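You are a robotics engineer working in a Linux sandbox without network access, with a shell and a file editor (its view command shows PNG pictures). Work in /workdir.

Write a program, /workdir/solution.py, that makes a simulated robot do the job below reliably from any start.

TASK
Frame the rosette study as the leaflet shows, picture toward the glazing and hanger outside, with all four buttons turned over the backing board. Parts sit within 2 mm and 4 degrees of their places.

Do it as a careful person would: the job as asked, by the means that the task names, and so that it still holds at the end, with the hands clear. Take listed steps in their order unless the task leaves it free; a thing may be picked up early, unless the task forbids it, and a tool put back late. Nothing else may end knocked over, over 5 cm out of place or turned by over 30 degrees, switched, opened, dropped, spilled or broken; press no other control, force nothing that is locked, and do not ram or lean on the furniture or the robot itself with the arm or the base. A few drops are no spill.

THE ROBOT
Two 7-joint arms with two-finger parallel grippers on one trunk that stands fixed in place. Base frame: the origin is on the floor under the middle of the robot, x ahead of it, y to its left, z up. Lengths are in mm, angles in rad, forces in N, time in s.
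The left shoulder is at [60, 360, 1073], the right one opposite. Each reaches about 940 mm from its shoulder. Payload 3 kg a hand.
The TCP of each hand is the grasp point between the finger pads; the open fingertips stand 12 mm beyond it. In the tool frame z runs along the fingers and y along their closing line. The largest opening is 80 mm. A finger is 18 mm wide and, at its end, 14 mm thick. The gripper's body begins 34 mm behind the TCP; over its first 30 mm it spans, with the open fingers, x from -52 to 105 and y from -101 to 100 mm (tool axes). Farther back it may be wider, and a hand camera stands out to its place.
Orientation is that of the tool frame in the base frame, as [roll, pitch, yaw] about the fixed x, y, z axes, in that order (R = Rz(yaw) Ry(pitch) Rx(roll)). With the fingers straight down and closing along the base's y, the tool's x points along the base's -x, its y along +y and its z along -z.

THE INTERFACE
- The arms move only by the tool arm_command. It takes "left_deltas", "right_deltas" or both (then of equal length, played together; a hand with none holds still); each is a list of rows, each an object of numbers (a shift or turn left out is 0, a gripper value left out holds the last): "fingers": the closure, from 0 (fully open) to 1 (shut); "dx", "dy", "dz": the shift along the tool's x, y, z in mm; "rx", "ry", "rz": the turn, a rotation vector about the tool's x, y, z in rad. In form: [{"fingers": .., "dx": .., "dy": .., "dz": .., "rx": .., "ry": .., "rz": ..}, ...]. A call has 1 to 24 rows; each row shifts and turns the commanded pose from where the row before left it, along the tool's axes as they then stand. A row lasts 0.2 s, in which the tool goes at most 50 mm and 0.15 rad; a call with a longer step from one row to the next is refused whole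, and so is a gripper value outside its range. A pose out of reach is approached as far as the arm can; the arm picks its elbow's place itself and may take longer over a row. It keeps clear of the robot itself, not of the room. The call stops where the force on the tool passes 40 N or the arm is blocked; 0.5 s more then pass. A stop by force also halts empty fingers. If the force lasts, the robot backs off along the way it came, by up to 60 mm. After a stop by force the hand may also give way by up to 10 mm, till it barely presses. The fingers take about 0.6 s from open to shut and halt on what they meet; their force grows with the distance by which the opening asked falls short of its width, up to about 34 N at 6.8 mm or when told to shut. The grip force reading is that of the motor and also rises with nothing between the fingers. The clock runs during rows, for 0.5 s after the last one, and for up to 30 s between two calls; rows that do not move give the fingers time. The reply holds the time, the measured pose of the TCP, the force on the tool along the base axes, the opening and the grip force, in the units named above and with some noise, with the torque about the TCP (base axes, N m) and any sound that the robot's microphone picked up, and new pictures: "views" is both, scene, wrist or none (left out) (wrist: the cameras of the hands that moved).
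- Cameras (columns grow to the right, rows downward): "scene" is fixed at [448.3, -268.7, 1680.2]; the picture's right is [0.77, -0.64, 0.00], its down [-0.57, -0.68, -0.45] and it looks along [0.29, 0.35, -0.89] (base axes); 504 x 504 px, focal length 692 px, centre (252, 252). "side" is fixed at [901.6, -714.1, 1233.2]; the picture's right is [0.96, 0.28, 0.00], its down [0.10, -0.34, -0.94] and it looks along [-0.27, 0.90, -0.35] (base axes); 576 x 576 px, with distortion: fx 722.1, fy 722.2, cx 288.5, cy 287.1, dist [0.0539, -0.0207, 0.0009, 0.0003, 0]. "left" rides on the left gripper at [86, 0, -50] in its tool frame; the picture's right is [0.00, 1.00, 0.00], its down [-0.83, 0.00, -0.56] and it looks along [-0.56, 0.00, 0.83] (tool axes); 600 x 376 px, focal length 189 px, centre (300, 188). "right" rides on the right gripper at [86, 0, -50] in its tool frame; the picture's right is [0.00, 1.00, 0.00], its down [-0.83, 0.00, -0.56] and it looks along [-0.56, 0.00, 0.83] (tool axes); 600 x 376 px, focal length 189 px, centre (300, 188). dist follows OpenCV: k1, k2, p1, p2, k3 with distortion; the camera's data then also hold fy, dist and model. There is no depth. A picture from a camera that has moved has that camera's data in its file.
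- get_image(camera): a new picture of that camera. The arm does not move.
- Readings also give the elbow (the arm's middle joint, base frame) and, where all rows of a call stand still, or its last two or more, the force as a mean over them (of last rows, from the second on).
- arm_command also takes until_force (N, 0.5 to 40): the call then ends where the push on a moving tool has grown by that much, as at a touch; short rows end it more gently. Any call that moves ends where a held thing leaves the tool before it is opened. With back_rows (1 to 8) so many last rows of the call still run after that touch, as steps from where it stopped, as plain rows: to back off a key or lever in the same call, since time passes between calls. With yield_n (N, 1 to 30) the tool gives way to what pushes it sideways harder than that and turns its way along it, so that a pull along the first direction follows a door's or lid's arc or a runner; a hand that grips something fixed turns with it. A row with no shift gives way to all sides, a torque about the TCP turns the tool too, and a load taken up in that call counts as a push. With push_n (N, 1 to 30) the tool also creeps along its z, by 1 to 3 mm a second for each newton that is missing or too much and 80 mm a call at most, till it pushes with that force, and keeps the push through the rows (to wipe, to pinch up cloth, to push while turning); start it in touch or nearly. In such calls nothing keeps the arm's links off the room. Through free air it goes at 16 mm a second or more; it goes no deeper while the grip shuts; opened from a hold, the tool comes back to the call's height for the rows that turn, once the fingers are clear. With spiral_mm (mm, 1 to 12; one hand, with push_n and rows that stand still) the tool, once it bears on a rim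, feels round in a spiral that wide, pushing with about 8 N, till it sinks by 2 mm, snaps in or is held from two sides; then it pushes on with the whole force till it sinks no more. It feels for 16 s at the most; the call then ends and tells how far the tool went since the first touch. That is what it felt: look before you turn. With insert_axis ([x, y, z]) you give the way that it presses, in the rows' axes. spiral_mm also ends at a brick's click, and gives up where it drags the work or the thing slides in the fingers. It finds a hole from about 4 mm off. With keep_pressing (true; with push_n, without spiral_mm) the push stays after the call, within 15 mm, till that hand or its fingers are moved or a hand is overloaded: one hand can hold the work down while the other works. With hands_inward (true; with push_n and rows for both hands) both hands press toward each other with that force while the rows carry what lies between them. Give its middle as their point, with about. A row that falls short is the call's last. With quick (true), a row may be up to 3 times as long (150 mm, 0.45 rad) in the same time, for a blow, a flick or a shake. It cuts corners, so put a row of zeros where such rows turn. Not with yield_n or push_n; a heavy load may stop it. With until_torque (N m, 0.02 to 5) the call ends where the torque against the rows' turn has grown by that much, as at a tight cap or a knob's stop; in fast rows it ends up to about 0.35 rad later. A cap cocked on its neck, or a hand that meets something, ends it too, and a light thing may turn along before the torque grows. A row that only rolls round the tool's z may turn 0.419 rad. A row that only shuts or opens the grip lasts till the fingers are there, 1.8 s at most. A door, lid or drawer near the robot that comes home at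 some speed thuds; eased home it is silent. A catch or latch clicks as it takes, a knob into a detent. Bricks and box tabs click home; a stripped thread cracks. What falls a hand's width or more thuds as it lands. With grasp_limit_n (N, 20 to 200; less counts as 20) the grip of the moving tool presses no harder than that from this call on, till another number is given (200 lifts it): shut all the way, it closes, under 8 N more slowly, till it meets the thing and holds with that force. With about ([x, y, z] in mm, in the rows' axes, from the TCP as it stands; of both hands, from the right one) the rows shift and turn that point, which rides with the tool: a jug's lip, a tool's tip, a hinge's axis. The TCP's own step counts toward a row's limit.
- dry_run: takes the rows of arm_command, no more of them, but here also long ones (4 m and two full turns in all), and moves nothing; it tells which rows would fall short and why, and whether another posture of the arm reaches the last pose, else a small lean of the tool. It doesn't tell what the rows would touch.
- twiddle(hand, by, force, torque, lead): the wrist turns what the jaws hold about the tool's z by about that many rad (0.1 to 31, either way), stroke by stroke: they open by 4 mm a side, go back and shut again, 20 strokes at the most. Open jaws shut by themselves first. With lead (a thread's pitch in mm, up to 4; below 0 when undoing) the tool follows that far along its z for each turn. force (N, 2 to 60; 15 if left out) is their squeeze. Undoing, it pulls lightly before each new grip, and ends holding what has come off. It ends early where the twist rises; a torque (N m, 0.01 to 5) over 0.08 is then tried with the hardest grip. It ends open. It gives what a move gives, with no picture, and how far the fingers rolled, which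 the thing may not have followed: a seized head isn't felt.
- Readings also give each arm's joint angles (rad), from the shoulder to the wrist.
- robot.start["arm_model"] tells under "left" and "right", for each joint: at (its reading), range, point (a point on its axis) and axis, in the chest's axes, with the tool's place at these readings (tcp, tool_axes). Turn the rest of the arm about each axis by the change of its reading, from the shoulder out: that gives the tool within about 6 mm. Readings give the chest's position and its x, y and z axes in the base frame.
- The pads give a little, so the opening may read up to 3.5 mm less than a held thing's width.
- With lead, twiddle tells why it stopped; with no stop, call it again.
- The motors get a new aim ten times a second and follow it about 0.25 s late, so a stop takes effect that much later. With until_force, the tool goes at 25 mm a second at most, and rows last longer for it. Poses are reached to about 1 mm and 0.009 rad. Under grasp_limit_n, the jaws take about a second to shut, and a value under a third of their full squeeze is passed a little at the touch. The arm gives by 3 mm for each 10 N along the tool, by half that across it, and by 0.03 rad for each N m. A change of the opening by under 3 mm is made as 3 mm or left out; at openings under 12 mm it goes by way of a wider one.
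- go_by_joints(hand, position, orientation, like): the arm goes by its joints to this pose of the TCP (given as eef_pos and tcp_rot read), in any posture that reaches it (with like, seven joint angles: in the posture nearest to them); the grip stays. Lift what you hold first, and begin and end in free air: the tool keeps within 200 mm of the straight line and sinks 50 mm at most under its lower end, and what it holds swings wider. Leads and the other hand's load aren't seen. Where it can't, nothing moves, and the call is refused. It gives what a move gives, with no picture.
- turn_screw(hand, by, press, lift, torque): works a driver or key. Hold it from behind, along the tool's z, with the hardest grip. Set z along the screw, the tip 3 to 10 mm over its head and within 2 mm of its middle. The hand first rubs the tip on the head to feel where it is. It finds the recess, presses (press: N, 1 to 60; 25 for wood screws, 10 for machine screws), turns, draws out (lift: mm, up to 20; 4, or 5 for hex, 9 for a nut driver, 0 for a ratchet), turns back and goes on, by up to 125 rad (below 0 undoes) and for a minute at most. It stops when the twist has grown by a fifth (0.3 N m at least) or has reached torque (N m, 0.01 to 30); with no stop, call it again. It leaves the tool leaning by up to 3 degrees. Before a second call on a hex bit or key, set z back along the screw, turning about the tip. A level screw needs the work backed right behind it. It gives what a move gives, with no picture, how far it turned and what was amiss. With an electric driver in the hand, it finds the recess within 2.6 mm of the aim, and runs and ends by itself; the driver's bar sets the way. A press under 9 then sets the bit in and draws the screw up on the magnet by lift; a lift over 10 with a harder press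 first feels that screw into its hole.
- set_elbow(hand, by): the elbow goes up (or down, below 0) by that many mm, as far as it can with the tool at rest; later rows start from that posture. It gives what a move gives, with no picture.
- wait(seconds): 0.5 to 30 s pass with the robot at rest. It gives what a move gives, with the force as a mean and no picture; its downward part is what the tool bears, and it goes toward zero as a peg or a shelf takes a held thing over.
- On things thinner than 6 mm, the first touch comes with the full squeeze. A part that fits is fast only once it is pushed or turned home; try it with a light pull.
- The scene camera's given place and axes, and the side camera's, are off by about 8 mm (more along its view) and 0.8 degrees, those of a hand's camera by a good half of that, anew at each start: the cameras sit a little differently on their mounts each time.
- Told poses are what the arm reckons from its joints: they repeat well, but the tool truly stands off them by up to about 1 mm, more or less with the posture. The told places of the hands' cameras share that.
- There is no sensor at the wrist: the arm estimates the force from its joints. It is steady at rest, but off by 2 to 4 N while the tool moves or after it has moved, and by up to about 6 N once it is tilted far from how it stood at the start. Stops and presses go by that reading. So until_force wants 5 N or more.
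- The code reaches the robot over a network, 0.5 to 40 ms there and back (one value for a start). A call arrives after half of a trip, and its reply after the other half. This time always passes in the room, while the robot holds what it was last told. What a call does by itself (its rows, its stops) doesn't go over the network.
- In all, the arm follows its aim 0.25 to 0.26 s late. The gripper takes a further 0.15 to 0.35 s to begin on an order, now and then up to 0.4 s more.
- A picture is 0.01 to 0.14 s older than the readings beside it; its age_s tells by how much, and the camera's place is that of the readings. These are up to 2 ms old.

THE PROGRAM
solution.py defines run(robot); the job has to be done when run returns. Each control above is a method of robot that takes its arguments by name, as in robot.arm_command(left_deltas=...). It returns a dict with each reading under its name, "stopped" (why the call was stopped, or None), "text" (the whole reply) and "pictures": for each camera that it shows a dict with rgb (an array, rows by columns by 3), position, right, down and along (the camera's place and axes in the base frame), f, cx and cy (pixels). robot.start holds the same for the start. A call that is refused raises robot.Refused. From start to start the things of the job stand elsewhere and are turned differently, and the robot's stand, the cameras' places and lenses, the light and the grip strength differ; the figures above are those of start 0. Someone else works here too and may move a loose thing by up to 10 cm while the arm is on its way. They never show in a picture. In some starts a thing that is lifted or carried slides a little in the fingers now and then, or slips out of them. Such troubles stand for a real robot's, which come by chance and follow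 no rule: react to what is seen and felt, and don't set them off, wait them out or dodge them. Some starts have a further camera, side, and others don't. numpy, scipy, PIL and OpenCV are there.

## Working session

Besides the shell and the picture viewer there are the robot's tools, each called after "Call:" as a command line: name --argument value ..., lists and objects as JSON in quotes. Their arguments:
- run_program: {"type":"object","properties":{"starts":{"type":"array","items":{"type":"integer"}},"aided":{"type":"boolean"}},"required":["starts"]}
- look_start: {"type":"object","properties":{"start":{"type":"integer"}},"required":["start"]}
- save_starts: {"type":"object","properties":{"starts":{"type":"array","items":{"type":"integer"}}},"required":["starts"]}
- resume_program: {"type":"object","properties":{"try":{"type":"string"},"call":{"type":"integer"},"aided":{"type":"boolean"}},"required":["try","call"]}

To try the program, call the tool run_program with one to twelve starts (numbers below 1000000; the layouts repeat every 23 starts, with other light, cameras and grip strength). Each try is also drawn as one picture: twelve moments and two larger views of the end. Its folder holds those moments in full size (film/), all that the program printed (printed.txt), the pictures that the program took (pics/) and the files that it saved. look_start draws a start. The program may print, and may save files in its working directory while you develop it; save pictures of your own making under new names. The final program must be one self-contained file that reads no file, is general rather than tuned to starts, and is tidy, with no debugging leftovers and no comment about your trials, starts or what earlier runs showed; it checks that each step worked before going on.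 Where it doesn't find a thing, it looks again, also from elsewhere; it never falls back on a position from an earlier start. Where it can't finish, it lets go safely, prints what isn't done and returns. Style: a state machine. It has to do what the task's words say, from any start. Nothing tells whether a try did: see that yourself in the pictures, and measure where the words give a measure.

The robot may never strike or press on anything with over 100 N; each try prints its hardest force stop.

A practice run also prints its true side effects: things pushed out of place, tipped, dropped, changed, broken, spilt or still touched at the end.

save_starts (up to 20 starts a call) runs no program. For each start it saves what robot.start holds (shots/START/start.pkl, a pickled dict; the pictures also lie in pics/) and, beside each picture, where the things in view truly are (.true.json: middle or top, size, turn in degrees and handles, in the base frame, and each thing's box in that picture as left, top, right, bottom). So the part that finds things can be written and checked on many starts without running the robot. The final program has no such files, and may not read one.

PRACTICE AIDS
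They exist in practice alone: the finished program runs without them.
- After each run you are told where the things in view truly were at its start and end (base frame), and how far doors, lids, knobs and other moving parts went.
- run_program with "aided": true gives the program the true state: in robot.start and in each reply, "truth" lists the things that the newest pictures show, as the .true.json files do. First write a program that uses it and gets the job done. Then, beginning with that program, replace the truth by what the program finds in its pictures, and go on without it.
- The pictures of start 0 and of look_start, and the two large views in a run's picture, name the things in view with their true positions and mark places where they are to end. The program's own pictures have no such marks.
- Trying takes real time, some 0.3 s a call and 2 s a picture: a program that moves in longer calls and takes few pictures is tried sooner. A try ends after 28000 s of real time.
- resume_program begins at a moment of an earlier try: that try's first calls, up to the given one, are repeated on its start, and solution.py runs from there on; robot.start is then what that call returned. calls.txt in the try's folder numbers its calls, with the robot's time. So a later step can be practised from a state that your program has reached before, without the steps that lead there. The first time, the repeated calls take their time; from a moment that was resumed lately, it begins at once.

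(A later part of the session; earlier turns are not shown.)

```bash
cd /workdir && cat src/a_geometry.py src/b_things.py
```

```text
"""Frame the rosette study: pane, mount, study and backing board, then the four buttons.

A hand takes each sheet from the rack by its top edge and stands it in the frame's rebate.  The fingers
open, the hand's camera checks how the sheet leans there, and it is lowered on one finger like a lid.
Each button is pinched by its fin, pressed down and twisted over the board.  A rack or frame that is
out of reach or hemmed in is first drawn aside, and the rack is put back at the end.

Lengths are in mm, angles in degrees, and poses are 4 x 4 matrices in the base frame.
"""
import itertools
from contextlib import contextmanager
from dataclasses import dataclass, replace
from enum import Enum, auto

import cv2
import numpy as np
from scipy.optimize import least_squares
from scipy.spatial.transform import Rotation


# ---------------------------------------------------------------------------------------- geometry

def shift(x=0.0, y=0.0, z=0.0):
    pose = np.eye(4)
    pose[:3, 3] = x, y, z
    return pose


def turn(x=0.0, y=0.0, z=0.0):
    """The turn by a rotation vector."""
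    pose = np.eye(4)
    pose[:3, :3] = cv2.Rodrigues(np.radians([float(x), float(y), float(z)]))[0]
    return pose


def nudge(six):
    return shift(*six[:3]) @ turn(*six[3:6])


def inverse(pose):
    return np.linalg.inv(pose)


def apply(pose, points):
    return np.asarray(points, float) @ pose[:3, :3].T + pose[:3, 3]


def spot(pose):
    return pose[:3, 3]


def turn_of(pose):
    return np.degrees(Rotation.from_matrix(pose[:3, :3]).as_rotvec())


def heading(vector):
    return np.degrees(np.arctan2(vector[1], vector[0]))


def wrap(angle, period=360):
    return (angle + period / 2) % period - period / 2


def length(vectors):
    return np.linalg.norm(vectors, axis=-1)


def unit(vectors):
    return vectors / np.maximum(length(vectors), 1e-9)[..., None]


def apart(a, b, lever=100.0):
    """How far two poses differ, with their turn counted at the end of a lever."""
    return length(spot(a) - spot(b)) + lever * np.radians(length(turn_of(inverse(a) @ b)))


def grid(xs, ys, zs):
    return np.stack(np.meshgrid(xs, ys, zs, indexing="ij"), -1).reshape(-1, 3).astype(float)


def rectangle(half_x, half_y, z):
    """The four sides (+x, +y, -x, -y) of a level rectangle, counter-clockwise."""
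    corners = np.array([[half_x, -half_y, z], [half_x, half_y, z], [-half_x, half_y, z], [-half_x, -half_y, z]])
    return np.stack([corners, np.roll(corners, -1, 0)], 1).astype(float)


class Boxes:
    """A solid made of oriented boxes."""

    def __init__(self, centres, axes, halves):
        self.centres, self.axes, self.halves = centres, axes, halves

    @classmethod
    def of(cls, *spans):
        """Each span is (x from, x to, y from, y to, z from, z to)."""
        spans = np.array(spans, float).reshape(-1, 3, 2)
        return cls(spans.mean(2), np.tile(np.eye(3), (len(spans), 1, 1)), np.ptp(spans, axis=2) / 2)

    @classmethod
    def beam(cls, start, end, radius):
        z = unit(end - start)
        x = unit(np.cross(z, np.eye(3)[np.argmin(abs(z))]))
        halves = [[radius, radius, length(end - start) / 2 + radius / 2]]
        return cls((start + end)[None] / 2, np.stack([x, np.cross(z, x), z], 1)[None], np.array(halves))

    def __add__(self, other):
        return Boxes(np.vstack([self.centres, other.centres]), np.vstack([self.axes, other.axes]),
                     np.vstack([self.halves, other.halves]))

    def at(self, pose):
        return Boxes(apply(pose, self.centres), pose[:3, :3] @ self.axes, self.halves)

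    def grown(self, margin):
        return Boxes(self.centres, self.axes, self.halves + margin)

    def corners(self):
        local = grid((-1, 1), (-1, 1), (-1, 1))[None] * self.halves[:, None]
        return (self.centres[:, None] + local @ self.axes.transpose(0, 2, 1)).reshape(-1, 3)

    def gap(self, other, enough=100.0):
        """A lower bound of the distance to another solid (separating axes); negative where they overlap."""
        offsets = other.centres[None] - self.centres[:, None]
        i, j = np.nonzero(length(offsets) - length(self.halves)[:, None] - length(other.halves) < enough)
        if not len(i):
            return enough
        mine, theirs = self.axes[i].transpose(0, 2, 1), other.axes[j].transpose(0, 2, 1)
        crossed = unit(np.cross(mine[:, :, None], theirs[:, None]).reshape(-1, 9, 3) + 1e-6)
        lines = np.concatenate([mine, theirs, crossed], 1)
        gaps = (abs(lines @ offsets[i, j, :, None]) - abs(lines @ self.axes[i]) @ self.halves[i, :, None]
                - abs(lines @ other.axes[j]) @ other.halves[j, :, None])
        return min(enough, gaps.max(1).min())

    def hides(self, eye, points):
        """Which points lie behind this solid as seen from the eye."""
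        start = (eye - self.centres)[:, None] @ self.axes
        ray = (points - eye) @ self.axes + 1e-9
        halves = self.halves[:, None] - 0.2
        a, b = (-halves - start) / ray, (halves - start) / ray
        enter, leave = np.minimum(a, b).max(2), np.maximum(a, b).min(2)
        return ((enter < leave) & (enter > 0) & (enter < 1)).any(0)

    def outline(self, eye):
        """The longer edges that show from the eye: silhouettes, and creases between broad faces."""
        lines = []
        for centre, axes, half in zip(self.centres, self.axes, self.halves):
            seen_from = (eye - centre) @ axes
            for k in np.nonzero(half > 6)[0]:
                others = [(k + 1) % 3, (k + 2) % 3]
                for signs in itertools.product((-1, 1), repeat=2):
                    faces = np.sum(signs * seen_from[others] > half[others])
                    if faces == 1 or (faces == 2 and half[others].min() > 5):
                        middle = centre + axes[:, others] @ (signs * half[others])
                        lines.append([middle - axes[:, k] * half[k], middle + axes[:, k] * half[k]])
        return np.array(lines).reshape(-1, 2, 3)


NOTHING = Boxes.of()


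# ------------------------------------------------------------------------------------------ things

TABLE_Z = 760.0
TABLE = Boxes.of((0, 2000, -1500, 1500, 0, TABLE_Z))


@dataclass(frozen=True)
class Sheet:
    """Axes of a sheet: x along its long side, y up as it stands in the rack, z out of its front."""
    name: str
    thickness: float
    colour: str
    slot: float
    lean: float
    border: float = 0.0

    def solid(self):
        x, y, z, b = SHEET_X, SHEET_Y, self.thickness / 2, self.border
        if not b:
            return Boxes.of((-x, x, -y, y, -z, z))
        return Boxes.of((-x, x, y - b, y, -z, z), (-x, x, -y, b - y, -z, z),
                        (x - b, x, -y, y, -z, z), (-x, b - x, -y, y, -z, z))

    def edges(self, eye):
        """The edges of the face toward the eye, and those of the other face that show."""
        outward = np.array([eye[0], eye[1], -eye[0], -eye[1]])
        lines = []
        for inset in {0, self.border}:
            sides = rectangle(SHEET_X - inset, SHEET_Y - inset, np.sign(eye[2]) * self.thickness / 2)
            lines += [sides, sides[(outward + inset > [SHEET_X, SHEET_Y] * 2) != bool(inset)] * [1, 1, -1]]
        return np.vstack(lines)

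    def racked(self, lean=None):
        """Its pose in the rack's axes."""
        lean = self.lean if lean is None else lean
        return shift(0, self.slot, RACK_FLOOR) @ turn(x=90 - lean) @ shift(y=SHEET_Y)

    def margin_spots(self):
        """Points along the plain margin of both faces."""
        faces = (-self.thickness / 2, self.thickness / 2)
        return np.vstack([grid(range(-66, 67, 12), (-46, 46), faces), grid((-68, 68), range(-36, 37, 12), faces)])


SHEET_X, SHEET_Y = 75.0, 53.0
PANE = Sheet("glazing pane", 2.0, "clear", slot=-62, lean=2.7)
MOUNT = Sheet("window mount", 2.5, "blue", slot=-26, lean=4.6, border=17)
STUDY = Sheet("rosette study", 1.8, "pale", slot=10, lean=2.8)
BACKING = Sheet("backing board", 3.0, "brown", slot=46, lean=2.7)
SHEETS = (PANE, MOUNT, STUDY, BACKING)

RACK_FLOOR, RACK_BLOCK_X, RACK_BLOCK_TOP = 8.0, 40.0, 33.0
RACK_BLOCKS = grid((-RACK_BLOCK_X, RACK_BLOCK_X), (-73, -44, -8, 28, 62), [RACK_BLOCK_TOP])
FRAME_X, FRAME_Y, FRAME_HEIGHT = 102.0, 80.0, 18.0
REBATE_X, REBATE_Y, REBATE_DEPTH, LEDGE = 76.0, 54.0, 10.7, 6.0
BUTTONS = [turn(z=90 * k) @ shift(x=(88, 66)[k % 2]) @ turn(z=90) for k in range(4)]
BUTTON_SPOTS = grid((7, 12, 17), (-1.5, 1.5), [2.5])
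FIN = Boxes.of((6.5, 20, -1.5, 1.5, 0, 10.5))
FIN_RADIUS, BUTTON_TURN = 13.0, 90.0


class Thing:
    """Something that stands on the table.  Its pose is None until it has been seen."""
    name = ""
    height = TABLE_Z
    symmetry = 360
    pose = None

    def solid(self):
        raise NotImplementedError

    def likely_poses(self, view, around, radius):
        raise NotImplementedError

    def patches(self):
        """Pairs of a colour and the points that have it."""
        raise NotImplementedError

    def edges(self, eye):
        """The edges to fit, and for each whether it is known to be darker on its left."""
        lines = self.solid().outline(eye)
        return lines, np.zeros(len(lines), bool)

    def placed(self):
        return NOTHING if self.pose is None else self.solid().at(self.pose)

    def levelled(self, pose):
        return shift(*spot(pose)[:2], self.height) @ turn(z=heading(pose[:, 0]))

    def unflipped(self, pose, like=None):
        """Of the poses that look the same, the one nearest to another (its present one, if none is given)."""
        like = next(known for known in (like, self.pose, pose) if known is not None)
        return min((pose @ turn(z=yaw) for yaw in range(0, 360, self.symmetry)), key=lambda twin: apart(twin, like))

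    @contextmanager
    def supposed_at(self, pose):
        actual, self.pose = self.pose, pose
        try:
            yield
        finally:
            self.pose = actual


class Frame(Thing):
    """The frame, face down; its origin is the middle of its back."""
    name = "picture frame"
    height = TABLE_Z + FRAME_HEIGHT
    symmetry = 180
    half_size, handle_width = (FRAME_X, FRAME_Y), 3.0

    def __init__(self):
        self.sheets = []
        self.turned = [0.0] * 4

    def depth(self):
        """What is left of the rebate's depth."""
        return REBATE_DEPTH - sum(sheet.thickness for sheet in self.sheets)

    def solid(self):
        spans = []
        for x, y, top in ((REBATE_X + 0.8, REBATE_Y + 0.8, 0), (REBATE_X - LEDGE, REBATE_Y - LEDGE, -REBATE_DEPTH)):
            for side in (-1, 1):
                spans.append((side * x, side * FRAME_X, -FRAME_Y, FRAME_Y, -FRAME_HEIGHT, top))
                spans.append((-FRAME_X, FRAME_X, side * y, side * FRAME_Y, -FRAME_HEIGHT, top))
        return sum((FIN.at(pose) for pose in self.button_poses()), Boxes.of(*spans))

    def likely_poses(self, view, around, radius):
        return poses_by_colour(self, view, around, radius, cell=3.0)

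    def edges(self, eye):
        outward = np.array([eye[0], eye[1], -eye[0], -eye[1]])
        slope = (outward - [REBATE_X, REBATE_Y] * 2) / eye[2]
        flanks = outward > [FRAME_X, FRAME_Y] * 2
        rims = rectangle(FRAME_X - 0.2, FRAME_Y - 0.2, 0)
        walls = rectangle(REBATE_X + 0.1, REBATE_Y + 0.1, -0.8)
        shaded = np.vstack([walls[slope * self.depth() < -1.0], rims[flanks, ::-1],
                            rectangle(FRAME_X - 0.2, FRAME_Y - 0.2, -FRAME_HEIGHT)[flanks]])
        plain = [rims[~flanks], walls[slope * self.depth() > 1.0]] + [self.button_edges(eye)] * 3
        if MOUNT not in self.sheets:
            plain.append(rectangle(REBATE_X - LEDGE + 0.5, REBATE_Y - LEDGE + 0.5, -FRAME_HEIGHT)[slope < -0.1])
        lines = np.vstack([shaded] + plain)
        return lines, np.arange(len(lines)) < len(shaded)

    def button_edges(self, eye):
        lines = []
        for pose, side in itertools.product(self.button_poses(), (-1, 1)):
            z = 1.5 if side * apply(inverse(pose), eye)[1] > 4.5 else 2.6
            lines.append(apply(pose, [[-3, side * 4.7, z], [19, side * 3.85, z]]))
        return np.array(lines)

    def patches(self):
        rim = np.vstack([grid((-90, -70, -50, -35, 35, 50, 70, 90), (-68, 68), [0]),
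                         grid((-90, 90), (-50, -35, 35, 50), [0])])
        return [("dark", rim), ("brass", np.vstack([apply(pose, BUTTON_SPOTS) for pose in self.button_poses()]))]

    def button_poses(self):
        return [button @ turn(z=angle) for button, angle in zip(BUTTONS, self.turned)]

    def read_buttons(self, view):
        """Correct the angles of buttons that plainly point elsewhere; tells whether there are any."""
        before, angles = list(self.turned), np.arange(-40, 140, 2)
        for index, button in enumerate(BUTTONS):
            arc = np.array([spot(self.pose @ button @ turn(z=angle) @ shift(17, 0, 2.5)) for angle in angles])
            tips = arc + [0, 0, 6]
            brass = view.has_colour(arc, "brass") & view.has_colour(tips, "brass")
            if view.shows(arc).all() and brass.any() and abs(np.median(angles[brass]) - before[index]) > 12:
                self.turned[index] = np.median(angles[brass])
        return self.turned != before

    def open_buttons(self):
        return [index for index, angle in enumerate(self.turned) if abs(angle - BUTTON_TURN) > 2]

    def pinch(self, index, side, angle):
        """The tool's pose when it holds a button's fin at that angle; side is 0 or 180."""
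        return BUTTONS[index] @ turn(z=angle) @ shift(FIN_RADIUS, 0, 16.5) @ turn(z=side) @ DOWN

    def handles(self):
        return [self.pinch(index, side, angle) for index, angle in enumerate(self.turned) for side in (0, 180)]


class Rack(Thing):
    """The rack; its y points to its back plate."""
    name = "framing rack"
    half_size, handle_width = (65, 82), 16.0

    def __init__(self):
        self.sheets = list(SHEETS)

    def body(self):
        cuts = [-82] + [sheet.slot + side * (sheet.thickness / 2 + 0.8) for sheet in SHEETS for side in (-1, 1)] + [76]
        blocks = [(x - 8, x + 8, near, far, RACK_FLOOR, RACK_BLOCK_TOP)
                  for x in (-RACK_BLOCK_X, RACK_BLOCK_X) for near, far in zip(cuts[::2], cuts[1::2])]
        return Boxes.of((-65, 65, -82, 82, 0, RACK_FLOOR), (-65, 65, 76, 82, 0, 75), *blocks)

    def solid(self):
        return sum((sheet.solid().at(sheet.racked()) for sheet in self.sheets), self.body())

    def likely_poses(self, view, around, radius):
        return poses_by_edges(self, view, around, radius, cell=4.0)

    def landmarks(self):
        """Level edges along its x or y."""
        tops = [apply(sheet.racked(), [[-SHEET_X, SHEET_Y, 0], [SHEET_X, SHEET_Y, 0]]).round()
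                for sheet in self.sheets]
        rows = [[[x + side, -82, RACK_BLOCK_TOP], [x + side, 0, RACK_BLOCK_TOP]]
                for x in (-RACK_BLOCK_X, RACK_BLOCK_X) for side in (-8, 8)]
        return np.array(tops * 2 + rows + [[[-65, 79, 75], [65, 79, 75]]] + list(rectangle(65, 82, 6)[[0, 2, 3]]))

    def patches(self):
        return [("brown", RACK_BLOCKS)] + [(sheet.colour, apply(sheet.racked(), sheet.margin_spots()))
                                           for sheet in self.sheets if sheet is not PANE]

    def handles(self):
        return [shift(*block) @ turn(z=90) @ DOWN @ turn(y=tilt) @ shift(z=1)
                for block in RACK_BLOCKS[RACK_BLOCKS[:, 1] < 0] for tilt in (0, -15, -30)]


class Leaflet(Thing):
    """The leaflet on its easel; its origin is the middle of its foot, and it leans along y."""
    name = "leaflet"
    BOARD = shift(z=1) @ turn(x=60)

    def solid(self):
        return Boxes.of((-211, 211, 3.5, 305, -2, 0)).at(self.BOARD)

    def likely_poses(self, view, around, radius):
        return poses_by_colour(self, view, around, radius, cell=10.0)

    def patches(self):
        paper = np.vstack([grid(range(-195, 196, 26), (16, 157, 240), [0]), grid((-100, 0), (50, 110), [0])])
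        drawings = np.vstack([grid((125, 150, 175), (55, 70, 85), [0]), grid((35, 50, 65), [70], [0])])
        table = grid(range(-195, 196, 26), [-16], [0])
        return [("pale", apply(self.BOARD, paper)), ("brown", apply(self.BOARD, drawings)), ("brown", table)]
```

```bash
cd /workdir && cat src/c_vision.py
```

```text
# ------------------------------------------------------------------------------------------ vision

EDGE_FLOOR = 0.035
FOUND, GONE = 0.55, 0.4
DEPTH_STEPS = np.array([-16, -8, 0, 8, 16])


class View:
    """A picture, its camera's pose with the doubt in it, and the parts of the robot that stand in its way."""
    CHANNELS = np.array([[1 / 3, 1 / 3, 1 / 3], [1.2, -1.2, 0], [0, 0.9, -0.9]], np.float32)

    def __init__(self, camera, picture, mounting, blockers):
        self.camera, self.blockers = camera, blockers
        self.rgb = cv2.GaussianBlur(np.asarray(picture["rgb"], np.float32), (0, 0), 0.5)
        self.tones = self.rgb @ self.CHANNELS.T
        self.told = shift(*picture["position"])
        axes = np.column_stack([picture["right"], picture["down"], picture["along"]])
        self.told[:3, :3] = Rotation.from_matrix(axes).as_matrix()
        self.focal = picture["f"]
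        self.centre = np.array([picture["cx"], picture["cy"]]) - 0.5
        self.mount(mounting)

    def mount(self, mounting):
        """The mounting tells how the camera truly sits; it is None where that isn't known."""
        self.pose, self.doubt = (self.told, 1.0) if mounting is None else (self.told @ mounting, 0.02)

    def pixels(self, local):
        """The pixels of points given in the camera's axes."""
        return self.centre + self.focal * local[..., :2] / np.maximum(local[..., 2:], 1.0)

    def project(self, points):
        return self.pixels(apply(inverse(self.pose), points))

    def on_level(self, pixels, z):
        """Where the rays of pixels meet a level plane; far away for those that miss it."""
        rays = np.column_stack([(pixels - self.centre) / self.focal, np.ones(len(pixels))]) @ self.pose[:3, :3].T
        reach = (z - self.pose[2, 3]) / (rays[:, 2] + 1e-9)
        return spot(self.pose)[:2] + rays[:, :2] * np.where(reach > 0, reach, 1e6)[:, None]

    def shows(self, points, solid=NOTHING):
        pixels = self.project(points)
        inside = ((pixels > 4) & (pixels < np.array(self.rgb.shape[1::-1]) - [5, 14])).all(1)
        return inside & ~(self.blockers + solid).hides(spot(self.pose), points)

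    def colours(self, points):
        return sample(self.rgb, self.project(points))

    def has_colour(self, points, colour):
        red, green, blue = self.colours(points).T + 4
        level = np.median(self.tones[::6, ::6, 0])
        if colour == "clear":
            return red < 1.14 * green
        if colour == "blue":
            return blue > 1.12 * red
        if colour == "pale":
            return (red < 1.35 * blue) & (blue < 1.25 * red) & (green > 0.55 * level)
        if colour in ("brown", "wood"):
            return red > (1.25 if colour == "brown" else 1.6) * blue
        if colour == "brass":
            return green > 1.85 * blue
        return (green < 1.3 * level) & (green < 1.33 * blue) & (red > 1.05 * green)

    def profiles(self, pixels, along, offsets):
        """The steps of tone across edges, relative to the brightness there: (edge, offset, channel)."""
        across = along[:, ::-1] * [1, -1]
        reach = np.arange(offsets[0] - 0.5, offsets[-1] + 0.6, 0.5)
        where = (pixels[:, None, None] + reach[:, None, None] * across[:, None, None]
                 + np.arange(-2, 3)[:, None] * along[:, None, None])
        tones = sample(self.tones, where).mean(2)
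        return (tones[:, 2:] - tones[:, :-2]) / (tones[..., :1].mean(1, keepdims=True) + 15), across

    def edge_pixels(self):
        """All edge pixels and their directions."""
        tones = cv2.GaussianBlur(self.tones, (0, 0), 0.7)
        level = cv2.blur(tones[..., 0], (7, 7))[..., None] + 15
        gx, gy = (cv2.Sobel(tones, cv2.CV_32F, *order) / 8 / level for order in ((1, 0), (0, 1)))
        xx, yy, xy = (cv2.blur((a * b).sum(2), (3, 3)) for a, b in ((gx, gx), (gy, gy), (gx, gy)))
        angle = 0.5 * np.arctan2(2 * xy, xx - yy)
        strength = 1000 * np.sqrt((gx ** 2 + gy ** 2).sum(2))
        ridges = cv2.Canny((strength * np.cos(angle)).astype(np.int16), (strength * np.sin(angle)).astype(np.int16),
                           20, 40, L2gradient=True)
        rows, columns = np.nonzero(ridges)
        angle = angle[rows, columns]
        return np.column_stack([columns, rows]).astype(float), np.column_stack([-np.sin(angle), np.cos(angle)])


def sample(image, pixels):
    count = pixels.size // 2
    block = np.resize(np.clip(pixels, -10, 5000).astype(np.float32), (count // 256 + 1, 256, 2))
    values = cv2.remap(image, block, None, cv2.INTER_CUBIC, borderMode=cv2.BORDER_REPLICATE)
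    return values.reshape(-1, 3)[:count].reshape(pixels.shape[:-1] + (3,))


class Trace:
    """Points along those edges of one model that one view shows."""

    def __init__(self, view, pose, lines, shaded, hidden_by, spacing=5.0):
        counts = np.maximum(length(lines[:, 1] - lines[:, 0]) // spacing, 2).astype(int) - 1
        line = np.repeat(np.arange(len(lines)), counts)
        share = np.concatenate([np.linspace(0, 1, count + 2)[1:-1] for count in counts])[:, None]
        points = lines[line, 0] * (1 - share) + lines[line, 1] * share
        shown = view.shows(apply(pose, points), hidden_by)
        self.view, self.points, self.line = view, points[shown], line[shown]
        self.directions = unit(lines[:, 1] - lines[:, 0])[self.line]
        self.shaded = shaded[self.line]

    def steps(self, local, offsets):
        """The points' pixels for a pose in the camera's axes, the steps of tone there, and the normals."""
        pixels = self.view.pixels(apply(local, self.points))
        along = unit(self.view.pixels(apply(local, self.points + self.directions)) - pixels)
        return (pixels, *self.view.profiles(pixels, along, offsets))

    def match(self, local, reach):
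        """Find the likeliest edge within reach pixels of each point."""
        offsets = np.arange(-reach - 0.5, reach + 0.6, 0.5)
        pixels, steps, self.across = self.steps(local, offsets)
        strength = np.where(self.shaded[:, None] & (steps[..., 0] > 0), 0, length(steps))
        before, peak, after = strength[:, :-2], strength[:, 1:-1], strength[:, 2:]
        merit = np.sqrt(np.minimum(peak, 0.25)) * np.exp(-(offsets[1:-1] / reach) ** 2)
        merit *= (peak >= before) & (peak > after) & (peak > EDGE_FLOOR)
        best = np.arange(len(pixels)), merit.argmax(1)
        bend = np.minimum(before[best] - 2 * peak[best] + after[best], -1e-6)
        self.miss = offsets[1:-1][best[1]] + np.clip(0.25 * (before[best] - after[best]) / bend, -0.3, 0.3)
        self.found = pixels + self.miss[:, None] * self.across
        pixels_per_mm = self.view.focal / apply(local, self.points)[:, 2]
        self.weight = np.minimum(peak[best] / 0.1, 1) * (merit[best] > 0) * 2 / (1 + pixels_per_mm ** 2)

    def misses(self, local):
        return ((self.view.pixels(apply(local, self.points)) - self.found) * self.across).sum(1)

    def hits(self, local, tolerance):
        """From 0 to 1 for each point, how near it lies to an edge."""
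        self.match(local, np.ceil(tolerance))
        return (self.weight > 0) * np.maximum(0, 1 - (self.miss / tolerance) ** 2)


def fit(traces, local_poses, spread, reaches):
    """The parameters, zero give or take spread, for which local_poses lays each trace on its picture's edges."""
    spread = np.asarray(spread, float)
    scaled = np.zeros(len(spread))

    def misses(values):
        return np.concatenate([trace.misses(pose) for trace, pose in zip(traces, local_poses(values * spread))])

    for reach in reaches:
        for trace, pose in zip(traces, local_poses(scaled * spread)):
            trace.match(pose, reach)
        miss = misses(scaled)
        slopes = np.column_stack([(misses(scaled + step) - miss) / 0.01 for step in 0.01 * np.eye(len(spread))])
        change = np.zeros(len(spread))
        for _ in range(5):
            weight = np.concatenate([trace.weight for trace in traces])
            weight = weight / (1 + ((miss + slopes @ change) / (0.25 * reach)) ** 2)
            change = -np.linalg.solve((slopes.T * weight) @ slopes + np.eye(len(spread)),
                                      (slopes.T * weight) @ miss + scaled)
        scaled += change
    return scaled * spread


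def trace_thing(thing, view, pose, others):
    lines, shaded = thing.edges(apply(inverse(pose), spot(view.pose)))
    return Trace(view, pose, lines, shaded, thing.solid().at(pose) + others)


def agreement(thing, view, pose, others, tolerance=1.8, unseen=0.0):
    """From 0 to 1, how well the picture's edges and colours bear out the thing; unseen counts for hidden parts."""
    trace = trace_thing(thing, view, pose, others)
    hits = trace.hits(inverse(view.pose) @ pose, tolerance)
    lengthwise = abs(trace.directions[:, 0]) > 0.7
    edges = [(hits[part].sum() + 4 * unseen) / (part.sum() + 4) for part in (lengthwise, ~lengthwise)]
    hidden_by = thing.solid().at(pose) + others
    shares = []
    for colour, points in thing.patches():
        points = apply(pose, points)
        right = view.has_colour(points[view.shows(points, hidden_by)], colour)
        shares.append((right.sum() + 1 + unseen) / (len(right) + 2))
    return np.sqrt(np.prod(edges)) * min(1.0, 0.15 + np.mean(shares))


def refine(thing, view, pose, others, stages=((8, 5), (3, 2, 1.5))):
    """Fit a thing that stands near the pose; gives the agreement and the pose in which it appears."""
    spread = (20, 20, *view.doubt * np.array([4, 0.3, 0.3]), 10)
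    for reaches in stages:
        local = inverse(view.pose) @ pose
        pose = pose @ nudge(fit([trace_thing(thing, view, pose, others)], lambda p: [local @ nudge(p)], spread, reaches))
    return agreement(thing, view, pose, others), pose


def polish(thing, view, pose, others):
    """Fit again from all around the pose, in case one edge has been taken for its neighbour."""
    return best_of(refine(thing, view, pose @ shift(*step), others, [(3, 2, 1.5, 1.5)])
                   for step in grid((0, -3, 3), (0, -3, 3), [0]))


def best_of(results):
    return max(results, key=lambda result: result[0])


def poses_by_edges(thing, view, around, radius, cell):
    """Poses at which many of the thing's landmarks lie on edges that run the same way."""
    pixels, along = view.edge_pixels()
    lines = thing.landmarks()
    levels = {}
    for z in set(lines[:, 0, 2]):
        places = view.on_level(pixels, thing.height + z)
        levels[z] = places - around[:2], unit(view.on_level(pixels + 0.2 * along, thing.height + z) - places)
    inner = int(radius / cell)
    outer = inner + int(abs(lines[..., :2]).max() / cell) + 2
    peaks = []
    for yaw in range(0, thing.symmetry, 3):
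        axes = turn(z=yaw)[:2, :2]
        marks, votes = {}, 0
        for start, end in lines:
            axis, z = int(abs(end[1] - start[1]) > 1), start[2]
            if (axis, z) not in marks:
                places, ways = levels[z]
                cells = np.rint(places[abs(ways @ axes[:, 1 - axis]) < 0.2] @ axes / cell)
                cells = cells[(abs(cells) <= outer).all(1)].astype(int) + outer
                mark = np.zeros((2 * outer + 1,) * 2, np.float32)
                mark[cells[:, 1], cells[:, 0]] = 1
                marks[axis, z] = (cv2.dilate(mark, np.ones((3, 3))) + cv2.dilate(mark, np.ones((3, 1) if axis else (1, 3))))
            span = int(length(end - start) / cell) | 1
            sums = cv2.boxFilter(marks[axis, z], -1, (1, span) if axis else (span, 1), normalize=False)
            x, y = np.rint((start + end)[:2] / 2 / cell).astype(int) + outer
            votes = votes + sums[y - inner:y + inner + 1, x - inner:x + inner + 1]
        for _ in range(4):
            _, top, _, (x, y) = cv2.minMaxLoc(votes)
            peaks.append((top, yaw, around[:2] + axes @ [x - inner, y - inner] * cell))
            cv2.circle(votes, (x, y), 5, 0, -1)
    return distinct_poses(thing, peaks)


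def poses_by_colour(thing, view, around, radius, cell):
    """Poses at which many of the thing's patches have their colours."""
    inner = int(radius / cell)
    outer = inner + int(max(length(points[:, :2]).max() for _, points in thing.patches()) / cell) + 1
    steps = np.arange(-outer, outer + 1) * cell
    marks, peaks = {}, []
    for colour, points in thing.patches():
        for z in set(points[:, 2].round()):
            level = grid(around[0] + steps, around[1] + steps, [thing.height + z])
            marks[colour, z] = (view.shows(level) * (view.has_colour(level, colour) - 0.7)).reshape(len(steps), -1)
    for yaw in range(0, thing.symmetry, 4):
        votes = 0
        for colour, points in thing.patches():
            cells = np.rint(apply(turn(z=yaw), points)[:, :2] / cell).astype(int) + outer
            for (x, y), z in zip(cells, points[:, 2].round()):
                votes = votes + marks[colour, z][x - inner:x + inner + 1, y - inner:y + inner + 1]
        _, top, _, (y, x) = cv2.minMaxLoc(votes)
        peaks.append((top, yaw, around[:2] + np.array([x - inner, y - inner]) * cell))
    return distinct_poses(thing, peaks)[:4]


def distinct_poses(thing, peaks, count=24):
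    """The best of (votes, yaw, place), without near twins."""
    kept = []
    for _, yaw, place in sorted(peaks, key=lambda peak: -peak[0]):
        if len(kept) < count and all(length(place - p) > 18 or 8 < abs(yaw - y) < thing.symmetry - 8 for y, p in kept):
            kept.append((yaw, place))
    return [shift(*place, thing.height) @ turn(z=yaw) for yaw, place in kept]


def search(thing, view, around, radius, others):
    """Look for a thing anywhere within the radius; gives the agreement and the pose."""
    poses = [shift(*nearer * unit(spot(view.pose) - spot(pose))) @ pose
             for pose in thing.likely_poses(view, around, radius) for nearer in set(np.rint(view.doubt * DEPTH_STEPS))]
    poses.sort(key=lambda pose: -agreement(thing, view, pose, others, tolerance=4))
    return best_of(refine(thing, view, pose, others) for pose in poses[:6])


def find_sheet(sheet, view, guesses, others):
    """Fit a sheet whose foot is as high as in one of the guesses; gives how well its edges show, and its pose."""
    def traced(pose):
        lines = sheet.edges(apply(inverse(pose), spot(view.pose)))
        return Trace(view, pose, lines, np.zeros(len(lines), bool), others, spacing=3), inverse(view.pose) @ pose

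    def share(pose, tolerance):
        trace, local = traced(pose)
        return trace.hits(local, tolerance).sum() / (len(trace.points) + 10)

    def fitted(pose):
        foot = shift(*apply(pose, [0, -SHEET_Y, 0])) @ turn(z=heading(pose[:, 0]))
        local, rest = inverse(view.pose) @ foot, inverse(foot) @ pose
        change = fit(traced(pose)[:1], lambda p: [local @ nudge(p) @ rest], (2, 2, 0.2, 3, 0.1, 1.5), (6, 4, 3, 2, 1.5))
        pose = foot @ nudge(change) @ rest
        return share(pose, 1.2), pose

    _, rough = best_of(map(fitted, sorted(guesses, key=lambda pose: -share(pose, 6))[:12]))
    return best_of(fitted(rough @ shift(*step)) for step in grid((0, -2.5, 2.5), [0], [0]))


def camera_mounting(frame, views, poses, others):
    """How a hand's camera truly sits, and the frame's pose, from views that each gave a pose for the frame."""
    spread = np.array([5, 5, 8, 0.6, 0.6, 0.6, 10, 10, 3])
    corners = frame.solid().corners()[:32]

    def place(p):
        return frame.levelled(poses[0]) @ shift(*p[6:8]) @ turn(z=p[8])

    def local_poses(p):
        return [inverse(view.told @ nudge(p)) @ place(p) for view in views]

    def misses(p):
        pixels = [view.pixels(apply(local, corners)) - view.project(apply(pose, corners))
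                  for view, local, pose in zip(views, local_poses(p), poses)]
        return np.concatenate([np.ravel(pixels), p / spread])

    rough = least_squares(misses, np.zeros(9), loss="soft_l1").x
    for view in views:
        view.mount(nudge(rough))
    traces = [trace_thing(frame, view, place(rough), others) for view in views]
    fine = rough + fit(traces, lambda p: local_poses(rough + p), spread, (3, 2, 1.5, 1.5))
    for view in views:
        view.mount(nudge(fine))
    return nudge(fine), place(fine)
```

```bash
cd /workdir && cat src/d_arm.py src/e_scene.py; cat dev.py devsol.py build.sh ed.py sm.py o.sh
```

```text
# -------------------------------------------------------------------------------------------- arms

DOWN = turn(y=180)
FULL_OPENING = 80.0
FINGERTIP = 12.4
HAND = Boxes.of((-24, 24, -101, 101, -60, -34), (-34, 34, -103, 103, -110, -60), (-52, 0, -22, 22, -100, -36),
                (0, 100, -20, 20, -100, -42), (100, 118, -20, 20, -90, -52),
                (-75, 75, -75, 75, -165, -110), (-55, 55, -55, 55, -300, -165))
PALM = Boxes.of((-20, 20, -101, 101, -60, -36))
FAST, STEADY, GENTLE, CREEP = 200.0, 70.0, 30.0, 10.0
ROW_TIME, ROW_TURN, MOST_ROWS = 0.2, 8.0, 24
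TOUCH_FORCE = 6.0
CLEARANCE = 20.0


class Trouble(Exception):
    """A step didn't work."""


def fingers(opening):
    spans = []
    for side in (-1, 1):
        face = side * opening / 2
        spans += [(-9, 9, face, face + side * 14, -8, 12), (-10, 10, face + side * 3, face + side * 20, -20, -8),
                  (-10, 10, face + side * 3, face + side * 27, -36, -20)]
    return Boxes.of(*spans)


def row(before, after):
    step = inverse(before) @ after
    return dict(zip(("dx", "dy", "dz", "rx", "ry", "rz"), [*spot(step).tolist(), *np.radians(turn_of(step)).tolist()]))


def straight(start, end, stride):
    """Poses along the straight way, at most one row apart."""
    way, swing = spot(end) - spot(start), turn_of(inverse(start) @ end)
    count = int(max(length(way) / stride, length(swing) / ROW_TURN) - 1e-6) + 1
    return [shift(*way * share) @ start @ turn(*swing * share) for share in np.arange(1, count + 1) / count]


class Arm:
    """One arm, with the pose that it was last told (aim) and the true mounting of its camera."""

    def __init__(self, robot, side):
        self.robot, self.side, self.reply = robot, side, robot.start
        self.shoulder = np.add(robot.start["chest position"], robot.start["arm_model"][side]["point"][0])
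        self.outward = np.sign(self.shoulder[1])
        self.parking = shift(*self.shoulder + [290, 170 * self.outward, 70]) @ turn(z=-50 * self.outward) @ DOWN
        self.aim = self.pose
        self.mounting = None
        self.load = NOTHING

    @property
    def pose(self):
        pose = shift(*self.reply[f"{self.side}_eef_pos"])
        pose[:3, :3] = Rotation.from_euler("xyz", self.reply[f"{self.side}_tcp_rot"]).as_matrix()
        return pose

    @property
    def opening(self):
        return self.reply[f"{self.side}_opening"]

    def blockers(self, camera):
        if camera == self.side:
            return (fingers(self.opening).grown(1.5) + PALM).at(self.pose)
        elbow, wrist = np.array(self.reply[f"{self.side}_elbow"]), apply(self.pose, [0, 0, -210])
        return ((fingers(self.opening) + HAND).at(self.pose)
                + Boxes.beam(self.shoulder, elbow, 75) + Boxes.beam(elbow, wrist, 75))

    def easy_yaw(self, place):
        """The hand's yaw over this place with the wrist in the middle of its range."""
        return heading(place - self.shoulder) - 45 * self.outward

    def posture(self, pose):
        """A pose as place, lean about x and y, and the yaw by which the wrist gets there."""
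        lean = unit(np.cross([0, 0, -1], pose[:3, 2])) * np.degrees(np.arccos(np.clip(-pose[2, 2], -1, 1)))
        middle = self.easy_yaw(spot(pose))
        return np.array([*spot(pose), *lean[:2], middle + wrap(heading(-(turn(*-lean) @ pose)[:, 0]) - middle)])

    def strain(self, pose):
        """0 for an easy pose, and 1 where the arm is nearly stretched or folded, or the wrist nearly at its end."""
        flange = apply(pose, [0, 0, -207]) - self.shoulder
        along = flange @ pose[:3, 2]
        stretch = np.hypot(along, length(flange - along * pose[:3, 2]) - 88)
        twist = abs(self.posture(pose)[5] - self.easy_yaw(spot(pose)))
        return max(0.0, (stretch - 605) / 100, (290 - stretch) / 90, (twist - 100) / 52)

    def reaches(self, poses):
        poses = [poses[i] for i in np.unique(np.linspace(0, len(poses) - 1, MOST_ROWS).round().astype(int))]
        rows = [row(before, after) for before, after in zip([self.aim] + poses, poses)]
        return "every row is in reach" in self.robot.dry_run(**{f"{self.side}_deltas": rows})["text"]

    def play(self, rows, **options):
        """Gives why the rows ended early, or None."""
        for first in range(0, len(rows), MOST_ROWS):
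            self.reply = self.robot.arm_command(**{f"{self.side}_deltas": rows[first:first + MOST_ROWS]}, **options)
            if self.reply["stopped"] or "out of reach" in self.reply["text"]:
                self.aim = self.pose
                return self.reply["stopped"] or "out of reach"
        return None

    def follow(self, poses, speed=STEADY):
        way = [self.aim]
        for pose in poses:
            way += straight(way[-1], pose, speed * ROW_TIME)
        self.aim = way[-1]
        why = self.play([row(before, after) for before, after in zip(way, way[1:])] + [{}])
        if why or apart(self.aim, self.pose) > 10:
            self.aim = self.pose
            raise Trouble(f"the {self.side} hand fell short: {why}")

    def trim(self):
        """Make up for what friction has left the tool short of its aim."""
        for _ in range(2):
            if apart(self.aim, self.pose) > 0.7:
                self.play([row(self.pose, self.aim), {}])

    def touch(self, goal):
        """Creep toward the goal until the tool meets something; gives how far it stays short."""
        start = self.aim
        way = [start] + straight(start, goal, CREEP * ROW_TIME)
        stopped = self.play([row(before, after) for before, after in zip(way, way[1:])], until_force=TOUCH_FORCE)
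        back = unit(spot(start) - spot(goal))
        short = (spot(self.pose) - spot(goal)) @ back
        self.aim = shift(*back * short) @ goal if stopped else goal
        return short

    def set_opening(self, *openings):
        self.play([{"fingers": 1 - opening / FULL_OPENING} for opening in openings])

    def holds(self, width):
        return max(0.5, width - 3.5) < self.opening < width + 2

    def grasp(self, width, what):
        self.set_opening(0)
        if not self.holds(width):
            raise Trouble(f"the fingers shut to {self.opening} mm, which isn't the {what}")

    def routes(self, goal):
        """Ways to the goal, the shorter first: straight, or raised and drawn in toward the shoulder."""
        start, end = self.posture(self.aim), self.posture(goal)
        corners = [[start, end]]
        for lift, back in sorted(itertools.product((0, 40, 90, 150, 230), (0, 70, 160)), key=sum):
            vias = np.array([start, end])
            vias[:, :2] += back * unit(self.shoulder[:2] - vias[:, :2])
            vias[:, 2] = max(vias[:, 2].max(), vias[:, 2].min() + lift)
            corners.append([start, *vias, end])
        for points in corners:
            postures = []
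                count = int(max(length((b - a)[:3]) / (FAST * ROW_TIME), length((b - a)[3:]) / (0.95 * ROW_TURN))) + 1
                postures += list(np.linspace(a, b, count + 1)[1:])
            yield [shift(*p[:3]) @ turn(p[3], p[4]) @ turn(z=p[5]) @ DOWN for p in postures]

    def travel(self, goal, obstacles):
        """Go through free air."""
        body = HAND + fingers(self.opening) + self.load
        margin = min(body.at(end).gap(obstacles, CLEARANCE) for end in (self.aim, goal)) - 2
        strain = max(self.strain(self.aim), self.strain(goal), 0.9) + 0.1
        for route in self.routes(goal):
            free = all(body.at(pose).gap(obstacles, CLEARANCE) > margin and self.strain(pose) < strain for pose in route)
            if free and self.reaches(route):
                return self.follow(route, FAST)
        raise Trouble(f"the {self.side} hand has no free way")


# ------------------------------------------------------------------------------------------- scene

SEARCH_RADIUS = 130.0


class Lost(Trouble):
    """A thing isn't where it was."""


class TableMap:
    """Where pictures have shown the bare table top, and where the floor or something lying on it."""
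    CELL, ORIGIN, SHAPE = 10, np.array([100, -900]), (100, 160)

    def __init__(self):
        self.points = grid(*map(range, self.SHAPE), [0]) * self.CELL + [*self.ORIGIN, TABLE_Z]
        self.evidence = np.zeros(self.SHAPE)

    def add(self, view, solid):
        votes = view.shows(self.points, solid.grown(12)) * (view.has_colour(self.points, "wood") - 0.6)
        self.evidence += votes.reshape(self.SHAPE)

    def bare(self, points):
        cells = np.clip(np.rint((points[:, :2] - self.ORIGIN) / self.CELL).astype(int), 0, np.subtract(self.SHAPE, 1))
        return self.evidence[tuple(cells.T)] >= 0


class Scene:
    """What is known of the things on the table."""

    def __init__(self):
        self.frame, self.rack, self.leaflet = self.things = Frame(), Rack(), Leaflet()
        self.table = TableMap()

    def solid(self, without=None):
        return sum((thing.placed() for thing in self.things if thing is not without), NOTHING)

    def sighting(self, thing, view, hidden_by=NOTHING):
        """The agreement and the apparent pose of a thing that may have been moved since it was last seen."""
        others = self.solid(thing) + hidden_by
        score, pose = polish(thing, view, thing.pose, others)
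        if score < 0.85:
            _, rough = search(thing, view, spot(thing.pose), SEARCH_RADIUS, others)
            moved_score, moved_pose = polish(thing, view, thing.unflipped(rough), others)
            if moved_score > score + 0.02:
                return moved_score, moved_pose
        return score, pose

    def locate(self, thing, view, hidden_by=NOTHING):
        """Measure the thing; gives how far it is from where it was thought to be."""
        score, pose = self.sighting(thing, view, hidden_by)
        if score < FOUND:
            raise Lost(f"the {thing.name} isn't in sight")
        moved, thing.pose = apart(thing.pose, pose), thing.levelled(pose)
        return moved

    def is_gone(self, thing, view):
        """Whether the view shows the thing's place without the thing."""
        _, pose = refine(thing, view, thing.pose, self.solid(thing))
        return agreement(thing, view, pose, self.solid(thing), unseen=1.0) < GONE

    def survey(self, thing, views, around, radius):
        """Search all views for the thing and take the pose on which they agree best; tells whether there is one."""
        found = [search(thing, view, around, radius, self.solid(thing)) for view in views]

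        def support(result):
            return result[0] / 10 + sum(score for score, pose in found
                                        if apart(thing.unflipped(pose, result[1]), result[1]) < 50)

        sure = [result for result in found if result[0] > FOUND]
        if sure:
            thing.pose = thing.levelled(thing.unflipped(max(sure, key=support)[1]))
        return bool(sure)


"""Development wrapper: runs prog.py and logs what it does (and the truth, when aided) to out.txt, log.pkl, d*.jpg."""
import sys,pickle,time,traceback,os
import numpy as np, cv2
import prog as P, dbg
np.set_printoptions(precision=1,suppress=True,linewidth=190)
T={}; FRESH=set(); LOG=[]; S=dict(n=0,t=0,job=None)
def out(*a): print(f"[{S['n']:3} {S['t']:5.0f}]",*a,file=S['f'])
class Spy:
    def __init__(s,r): s._r=r; s.start=r.start; s.Refused=r.Refused; s.note(r.start)
    def note(s,r):
        if r.get('pictures'):
            FRESH.clear()
            for t in r.get('truth',[]): T[t['name']]=t; FRESH.add(t['name'])
        S['t']=r.get('time',S['t'])
    def __getattr__(s,name):
        def call(**k):
            r=getattr(s._r,name)(**k); S['n']+=1; s.note(r)
            ex=[l for l in r['text'].split('\n') if not l.startswith(('time','left_','right_','chest','left j','right j','every row')) and 'as much as was asked' not in l and l.strip()]
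            if ex and name!='get_image': out('  !',name,' | '.join(ex)[:300])
            return r
        return call
def tr(name):
    t=T.get(name); return '' if name not in FRESH else f"true {t['centre']} yaw {t['yaw']} tilt {t['tilt']} z {t['foot_top_z']}"
def wrapm(cls,name,after=None,before=None):
    f=getattr(cls,name)
    def g(*a,**k):
        if before: before(*a,**k)
        r=f(*a,**k)
        if after: after(r,*a,**k)
        return r
    setattr(cls,name,g)
def desc(p):
    if isinstance(p,P.SheetPlan): return f"{p.sheet.name} {p.arm.side} u{p.grip[0,3]:.0f} g{np.degrees(np.arcsin(p.grip[1,0])):.0f} h{p.hinge}"
    if isinstance(p,P.ButtonPlan): return f"{p.arm.side} B{p.index}"
    if isinstance(p,P.DragPlan): return f"{p.thing.name} {p.arm.side} by {(P.spot(p.goal)-P.spot(p.thing.pose))[:2]} h{P.spot(p.handle)[:2]}"
    return str(type(p).__name__)
def six(p): return np.r_[P.spot(p),P.turn_of(p)]
def pic(v):
    if not hasattr(v,'im'): v.im=dbg.canvas(v,2,1.4)
    return v.im
def save(v): cv2.imwrite(f'd{v.no:03}.jpg',v.im)
def install():
    for st in P.State:
        n=st.name.lower()
        if n!='choose': wrapm(P.Job,n,before=lambda j,n=n: out(n.upper(),desc(j.plan) if n in('pick','button','drag') else ''))
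    def view(v,j,cam):
        v.no=S['n']; LOG.append(pickle.dumps(dict(no=v.no,cam=cam,rgb=v.raw,told=v.told,pose=v.pose,focal=v.focal,centre=v.centre,blockers=vars(v.blockers),truth={k:T[k] for k in FRESH},things=[t.pose for t in j.scene.things],framed=len(j.frame.sheets),racked=len(j.rack.sheets),turned=list(j.frame.turned))))
    wrapm(P.View,'__init__',after=lambda r,v,c,p,*a: setattr(v,'raw',p['rgb']))
    wrapm(P.Job,'view',view)
    def sight(r,sc,th,v,hb=P.NOTHING):
        if S.get('watch') and r[0]<.7: return
        tp=dbg.true_poses({k:T[k] for k in FRESH}).get(th.name)
        out(f'  see {th.name[-5:]} {r[0]:.2f} moved {P.apart(r[1],th.pose):.1f}', 'err %s'%dbg.err(r[1],tp,th.symmetry) if tp is not None else P.spot(r[1]))
        dbg.draw_thing(pic(v),v,th,r[1],2,sc.solid(th)+hb); save(v)
    wrapm(P.Scene,'sighting',sight)
    wrapm(P.Scene,'is_gone',lambda r,s,t,v: r and out('NOTE gone',t.name))
    wrapm(P.Frame,'read_buttons',lambda r,f,v: r and out('NOTE buttons read',np.array(f.turned)))
    def surv(r,sc,th,*a):
        tp=dbg.true_poses(T).get(th.name)
        if not r or tp is None or P.length(dbg.err(th.pose,tp,th.symmetry))>8: out('  survey',th.name,r,'' if not r else ('err',dbg.err(th.pose,tp,th.symmetry)) if tp is not None else P.spot(th.pose))
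    wrapm(P.Scene,'survey',surv)
    def fs(r,sheet,v,guesses,*a):
        g=min(guesses,key=lambda g:P.apart(g,r[1]))
        out(f'  sheet {r[0]:.2f} at',P.spot(r[1]),tr(sheet.name))
        dbg.draw_sheet(pic(v),v,sheet,r[1]); save(v)
    wrapm(P,'find_sheet',fs)
    wrapm(P,'camera_mounting',lambda r,f,vs,ps,o: out('  mounting',six(r[0]),[round(P.agreement(f,v,r[1],o),2).item() for v in vs],P.spot(r[1]),tr(f.name)))
    wrapm(P.Job,'leaning_offset',lambda r,j: out('  leaning',r))
    wrapm(P.Arm,'touch',lambda r,a,g,**k: out(f'  touch short {r:.1f}',a.reply['stopped'] is not None,a.reply[a.side+'_contact_force']))
    wrapm(P.Arm,'trim',lambda r,a: P.apart(a.aim,a.pose)>1.2 and out('  trim left',six(P.inverse(a.aim)@a.pose)))
    wrapm(P.Job,'let_go',lambda r,j,a,t: out('  turned',np.array(j.frame.turned),[T.get(n+' turn button',{}).get('now') for n in('right','back','left','front')]))
    P.print=lambda *a: (out('PRINT',*a),print(*a))
def run(robot,hook=None):
    S['f']=open('out.txt','w',buffering=1); install(); t0=time.time()
    if hook: hook(P,sys.modules[__name__])
    try: P.run(Spy(robot))
    except Exception: out(traceback.format_exc()); print('CRASH')
    out(f'real {time.time()-t0:.0f}s cpu {time.process_time():.0f}s')
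    pickle.dump(LOG,open('log.pkl','wb'))
import sys; sys.path.insert(0,'/workdir')
from dev import run
#!/bin/bash
cd /workdir; cat src/*.py > prog.py; python3 -m py_compile prog.py
def sub(path,old,new,count=1):
    path='/workdir/src/'+next(f for f in __import__('os').listdir('/workdir/src') if f.startswith(path)) if len(path)==1 else path
    s=open(path).read()
    assert s.count(old)>=1,('missing',path,old[:60])
    assert count!=1 or s.count(old)==1,('many',path,old[:60])
    open(path,'w').write(s.replace(old,new))
def between(path,start,end,new):
    """replace from start (inclusive) up to end (exclusive)"""
    path='/workdir/src/'+next(f for f in __import__('os').listdir('/workdir/src') if f.startswith(path)) if len(path)==1 else path
    s=open(path).read(); assert s.count(start)==1,(s.count(start),start)
    i=s.index(start); j=s.index(end,i+1) if end else len(s)
    open(path,'w').write(s[:i]+new+s[j:])
"""compact summary of dev runs: python3 sm.py 012"""
import sys,glob,re
for d in sorted(glob.glob(f'/workdir/runs/{sys.argv[1]}*')):
    o=d.split('/')[-1]+':'; see={}; st=''
    for l in open(d+'/out.txt'):
        t=l[12:].strip(); n=l[1:4].strip()
        if 'dry_run' in t: see.setdefault('dry',[]).append(0); continue
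        if m:=re.match(r'see +(\w+) (\S+) moved (\S+)',t):
            see.setdefault(m[1],[]).append(float(m[2]))
            if float(m[3])>25 and st!='CALIBRATE': o+=f' <{m[1]} moved {m[3]} #{n}>'
        elif t.startswith('sheet'): see.setdefault('sheet',[]).append(float(t.split()[1]))
        elif m:=re.match(r'PICK \w+ (\w+) (\w)\w+ (.*)',t): o+=f'\n  #{n} {m[1]} {m[2]} {m[3]}'
        elif t.startswith('leaning'): o+=' L'+','.join(t[8:].strip('[]').split())
        elif t.startswith('touch'): o+=(' T' if st=='STAND' else ' P')+t.split()[2]
        elif t.startswith('mounting'): o+=' '+re.sub(r' +',' ',t[9:].split(']')[0])+']'
        elif t.startswith('BUTTON'): o+=' '+t[7]+t[-2:]
        elif t.startswith(('DRAG','PRINT','!','NOTE')): o+=f'\n  #{n} '+t[:130]
        elif t.startswith('real'): o+=f'\n  {l[:11]} {t}'
        elif not l.startswith('[') : o+='\n'+l.rstrip()[:150]
        if t[:4].isupper() and t[:4] not in('PRIN','NOTE'): st=t.split()[0]
    print(o,{k:(min(v) if k!='dry' else len(v)) for k,v in see.items()})
#!/bin/bash
# o.sh run [from] [count]
grep -v dry_run /workdir/runs/$1/out.txt | cut -c1-200 | tail -n +${2:-1} | head -${3:-70}
```

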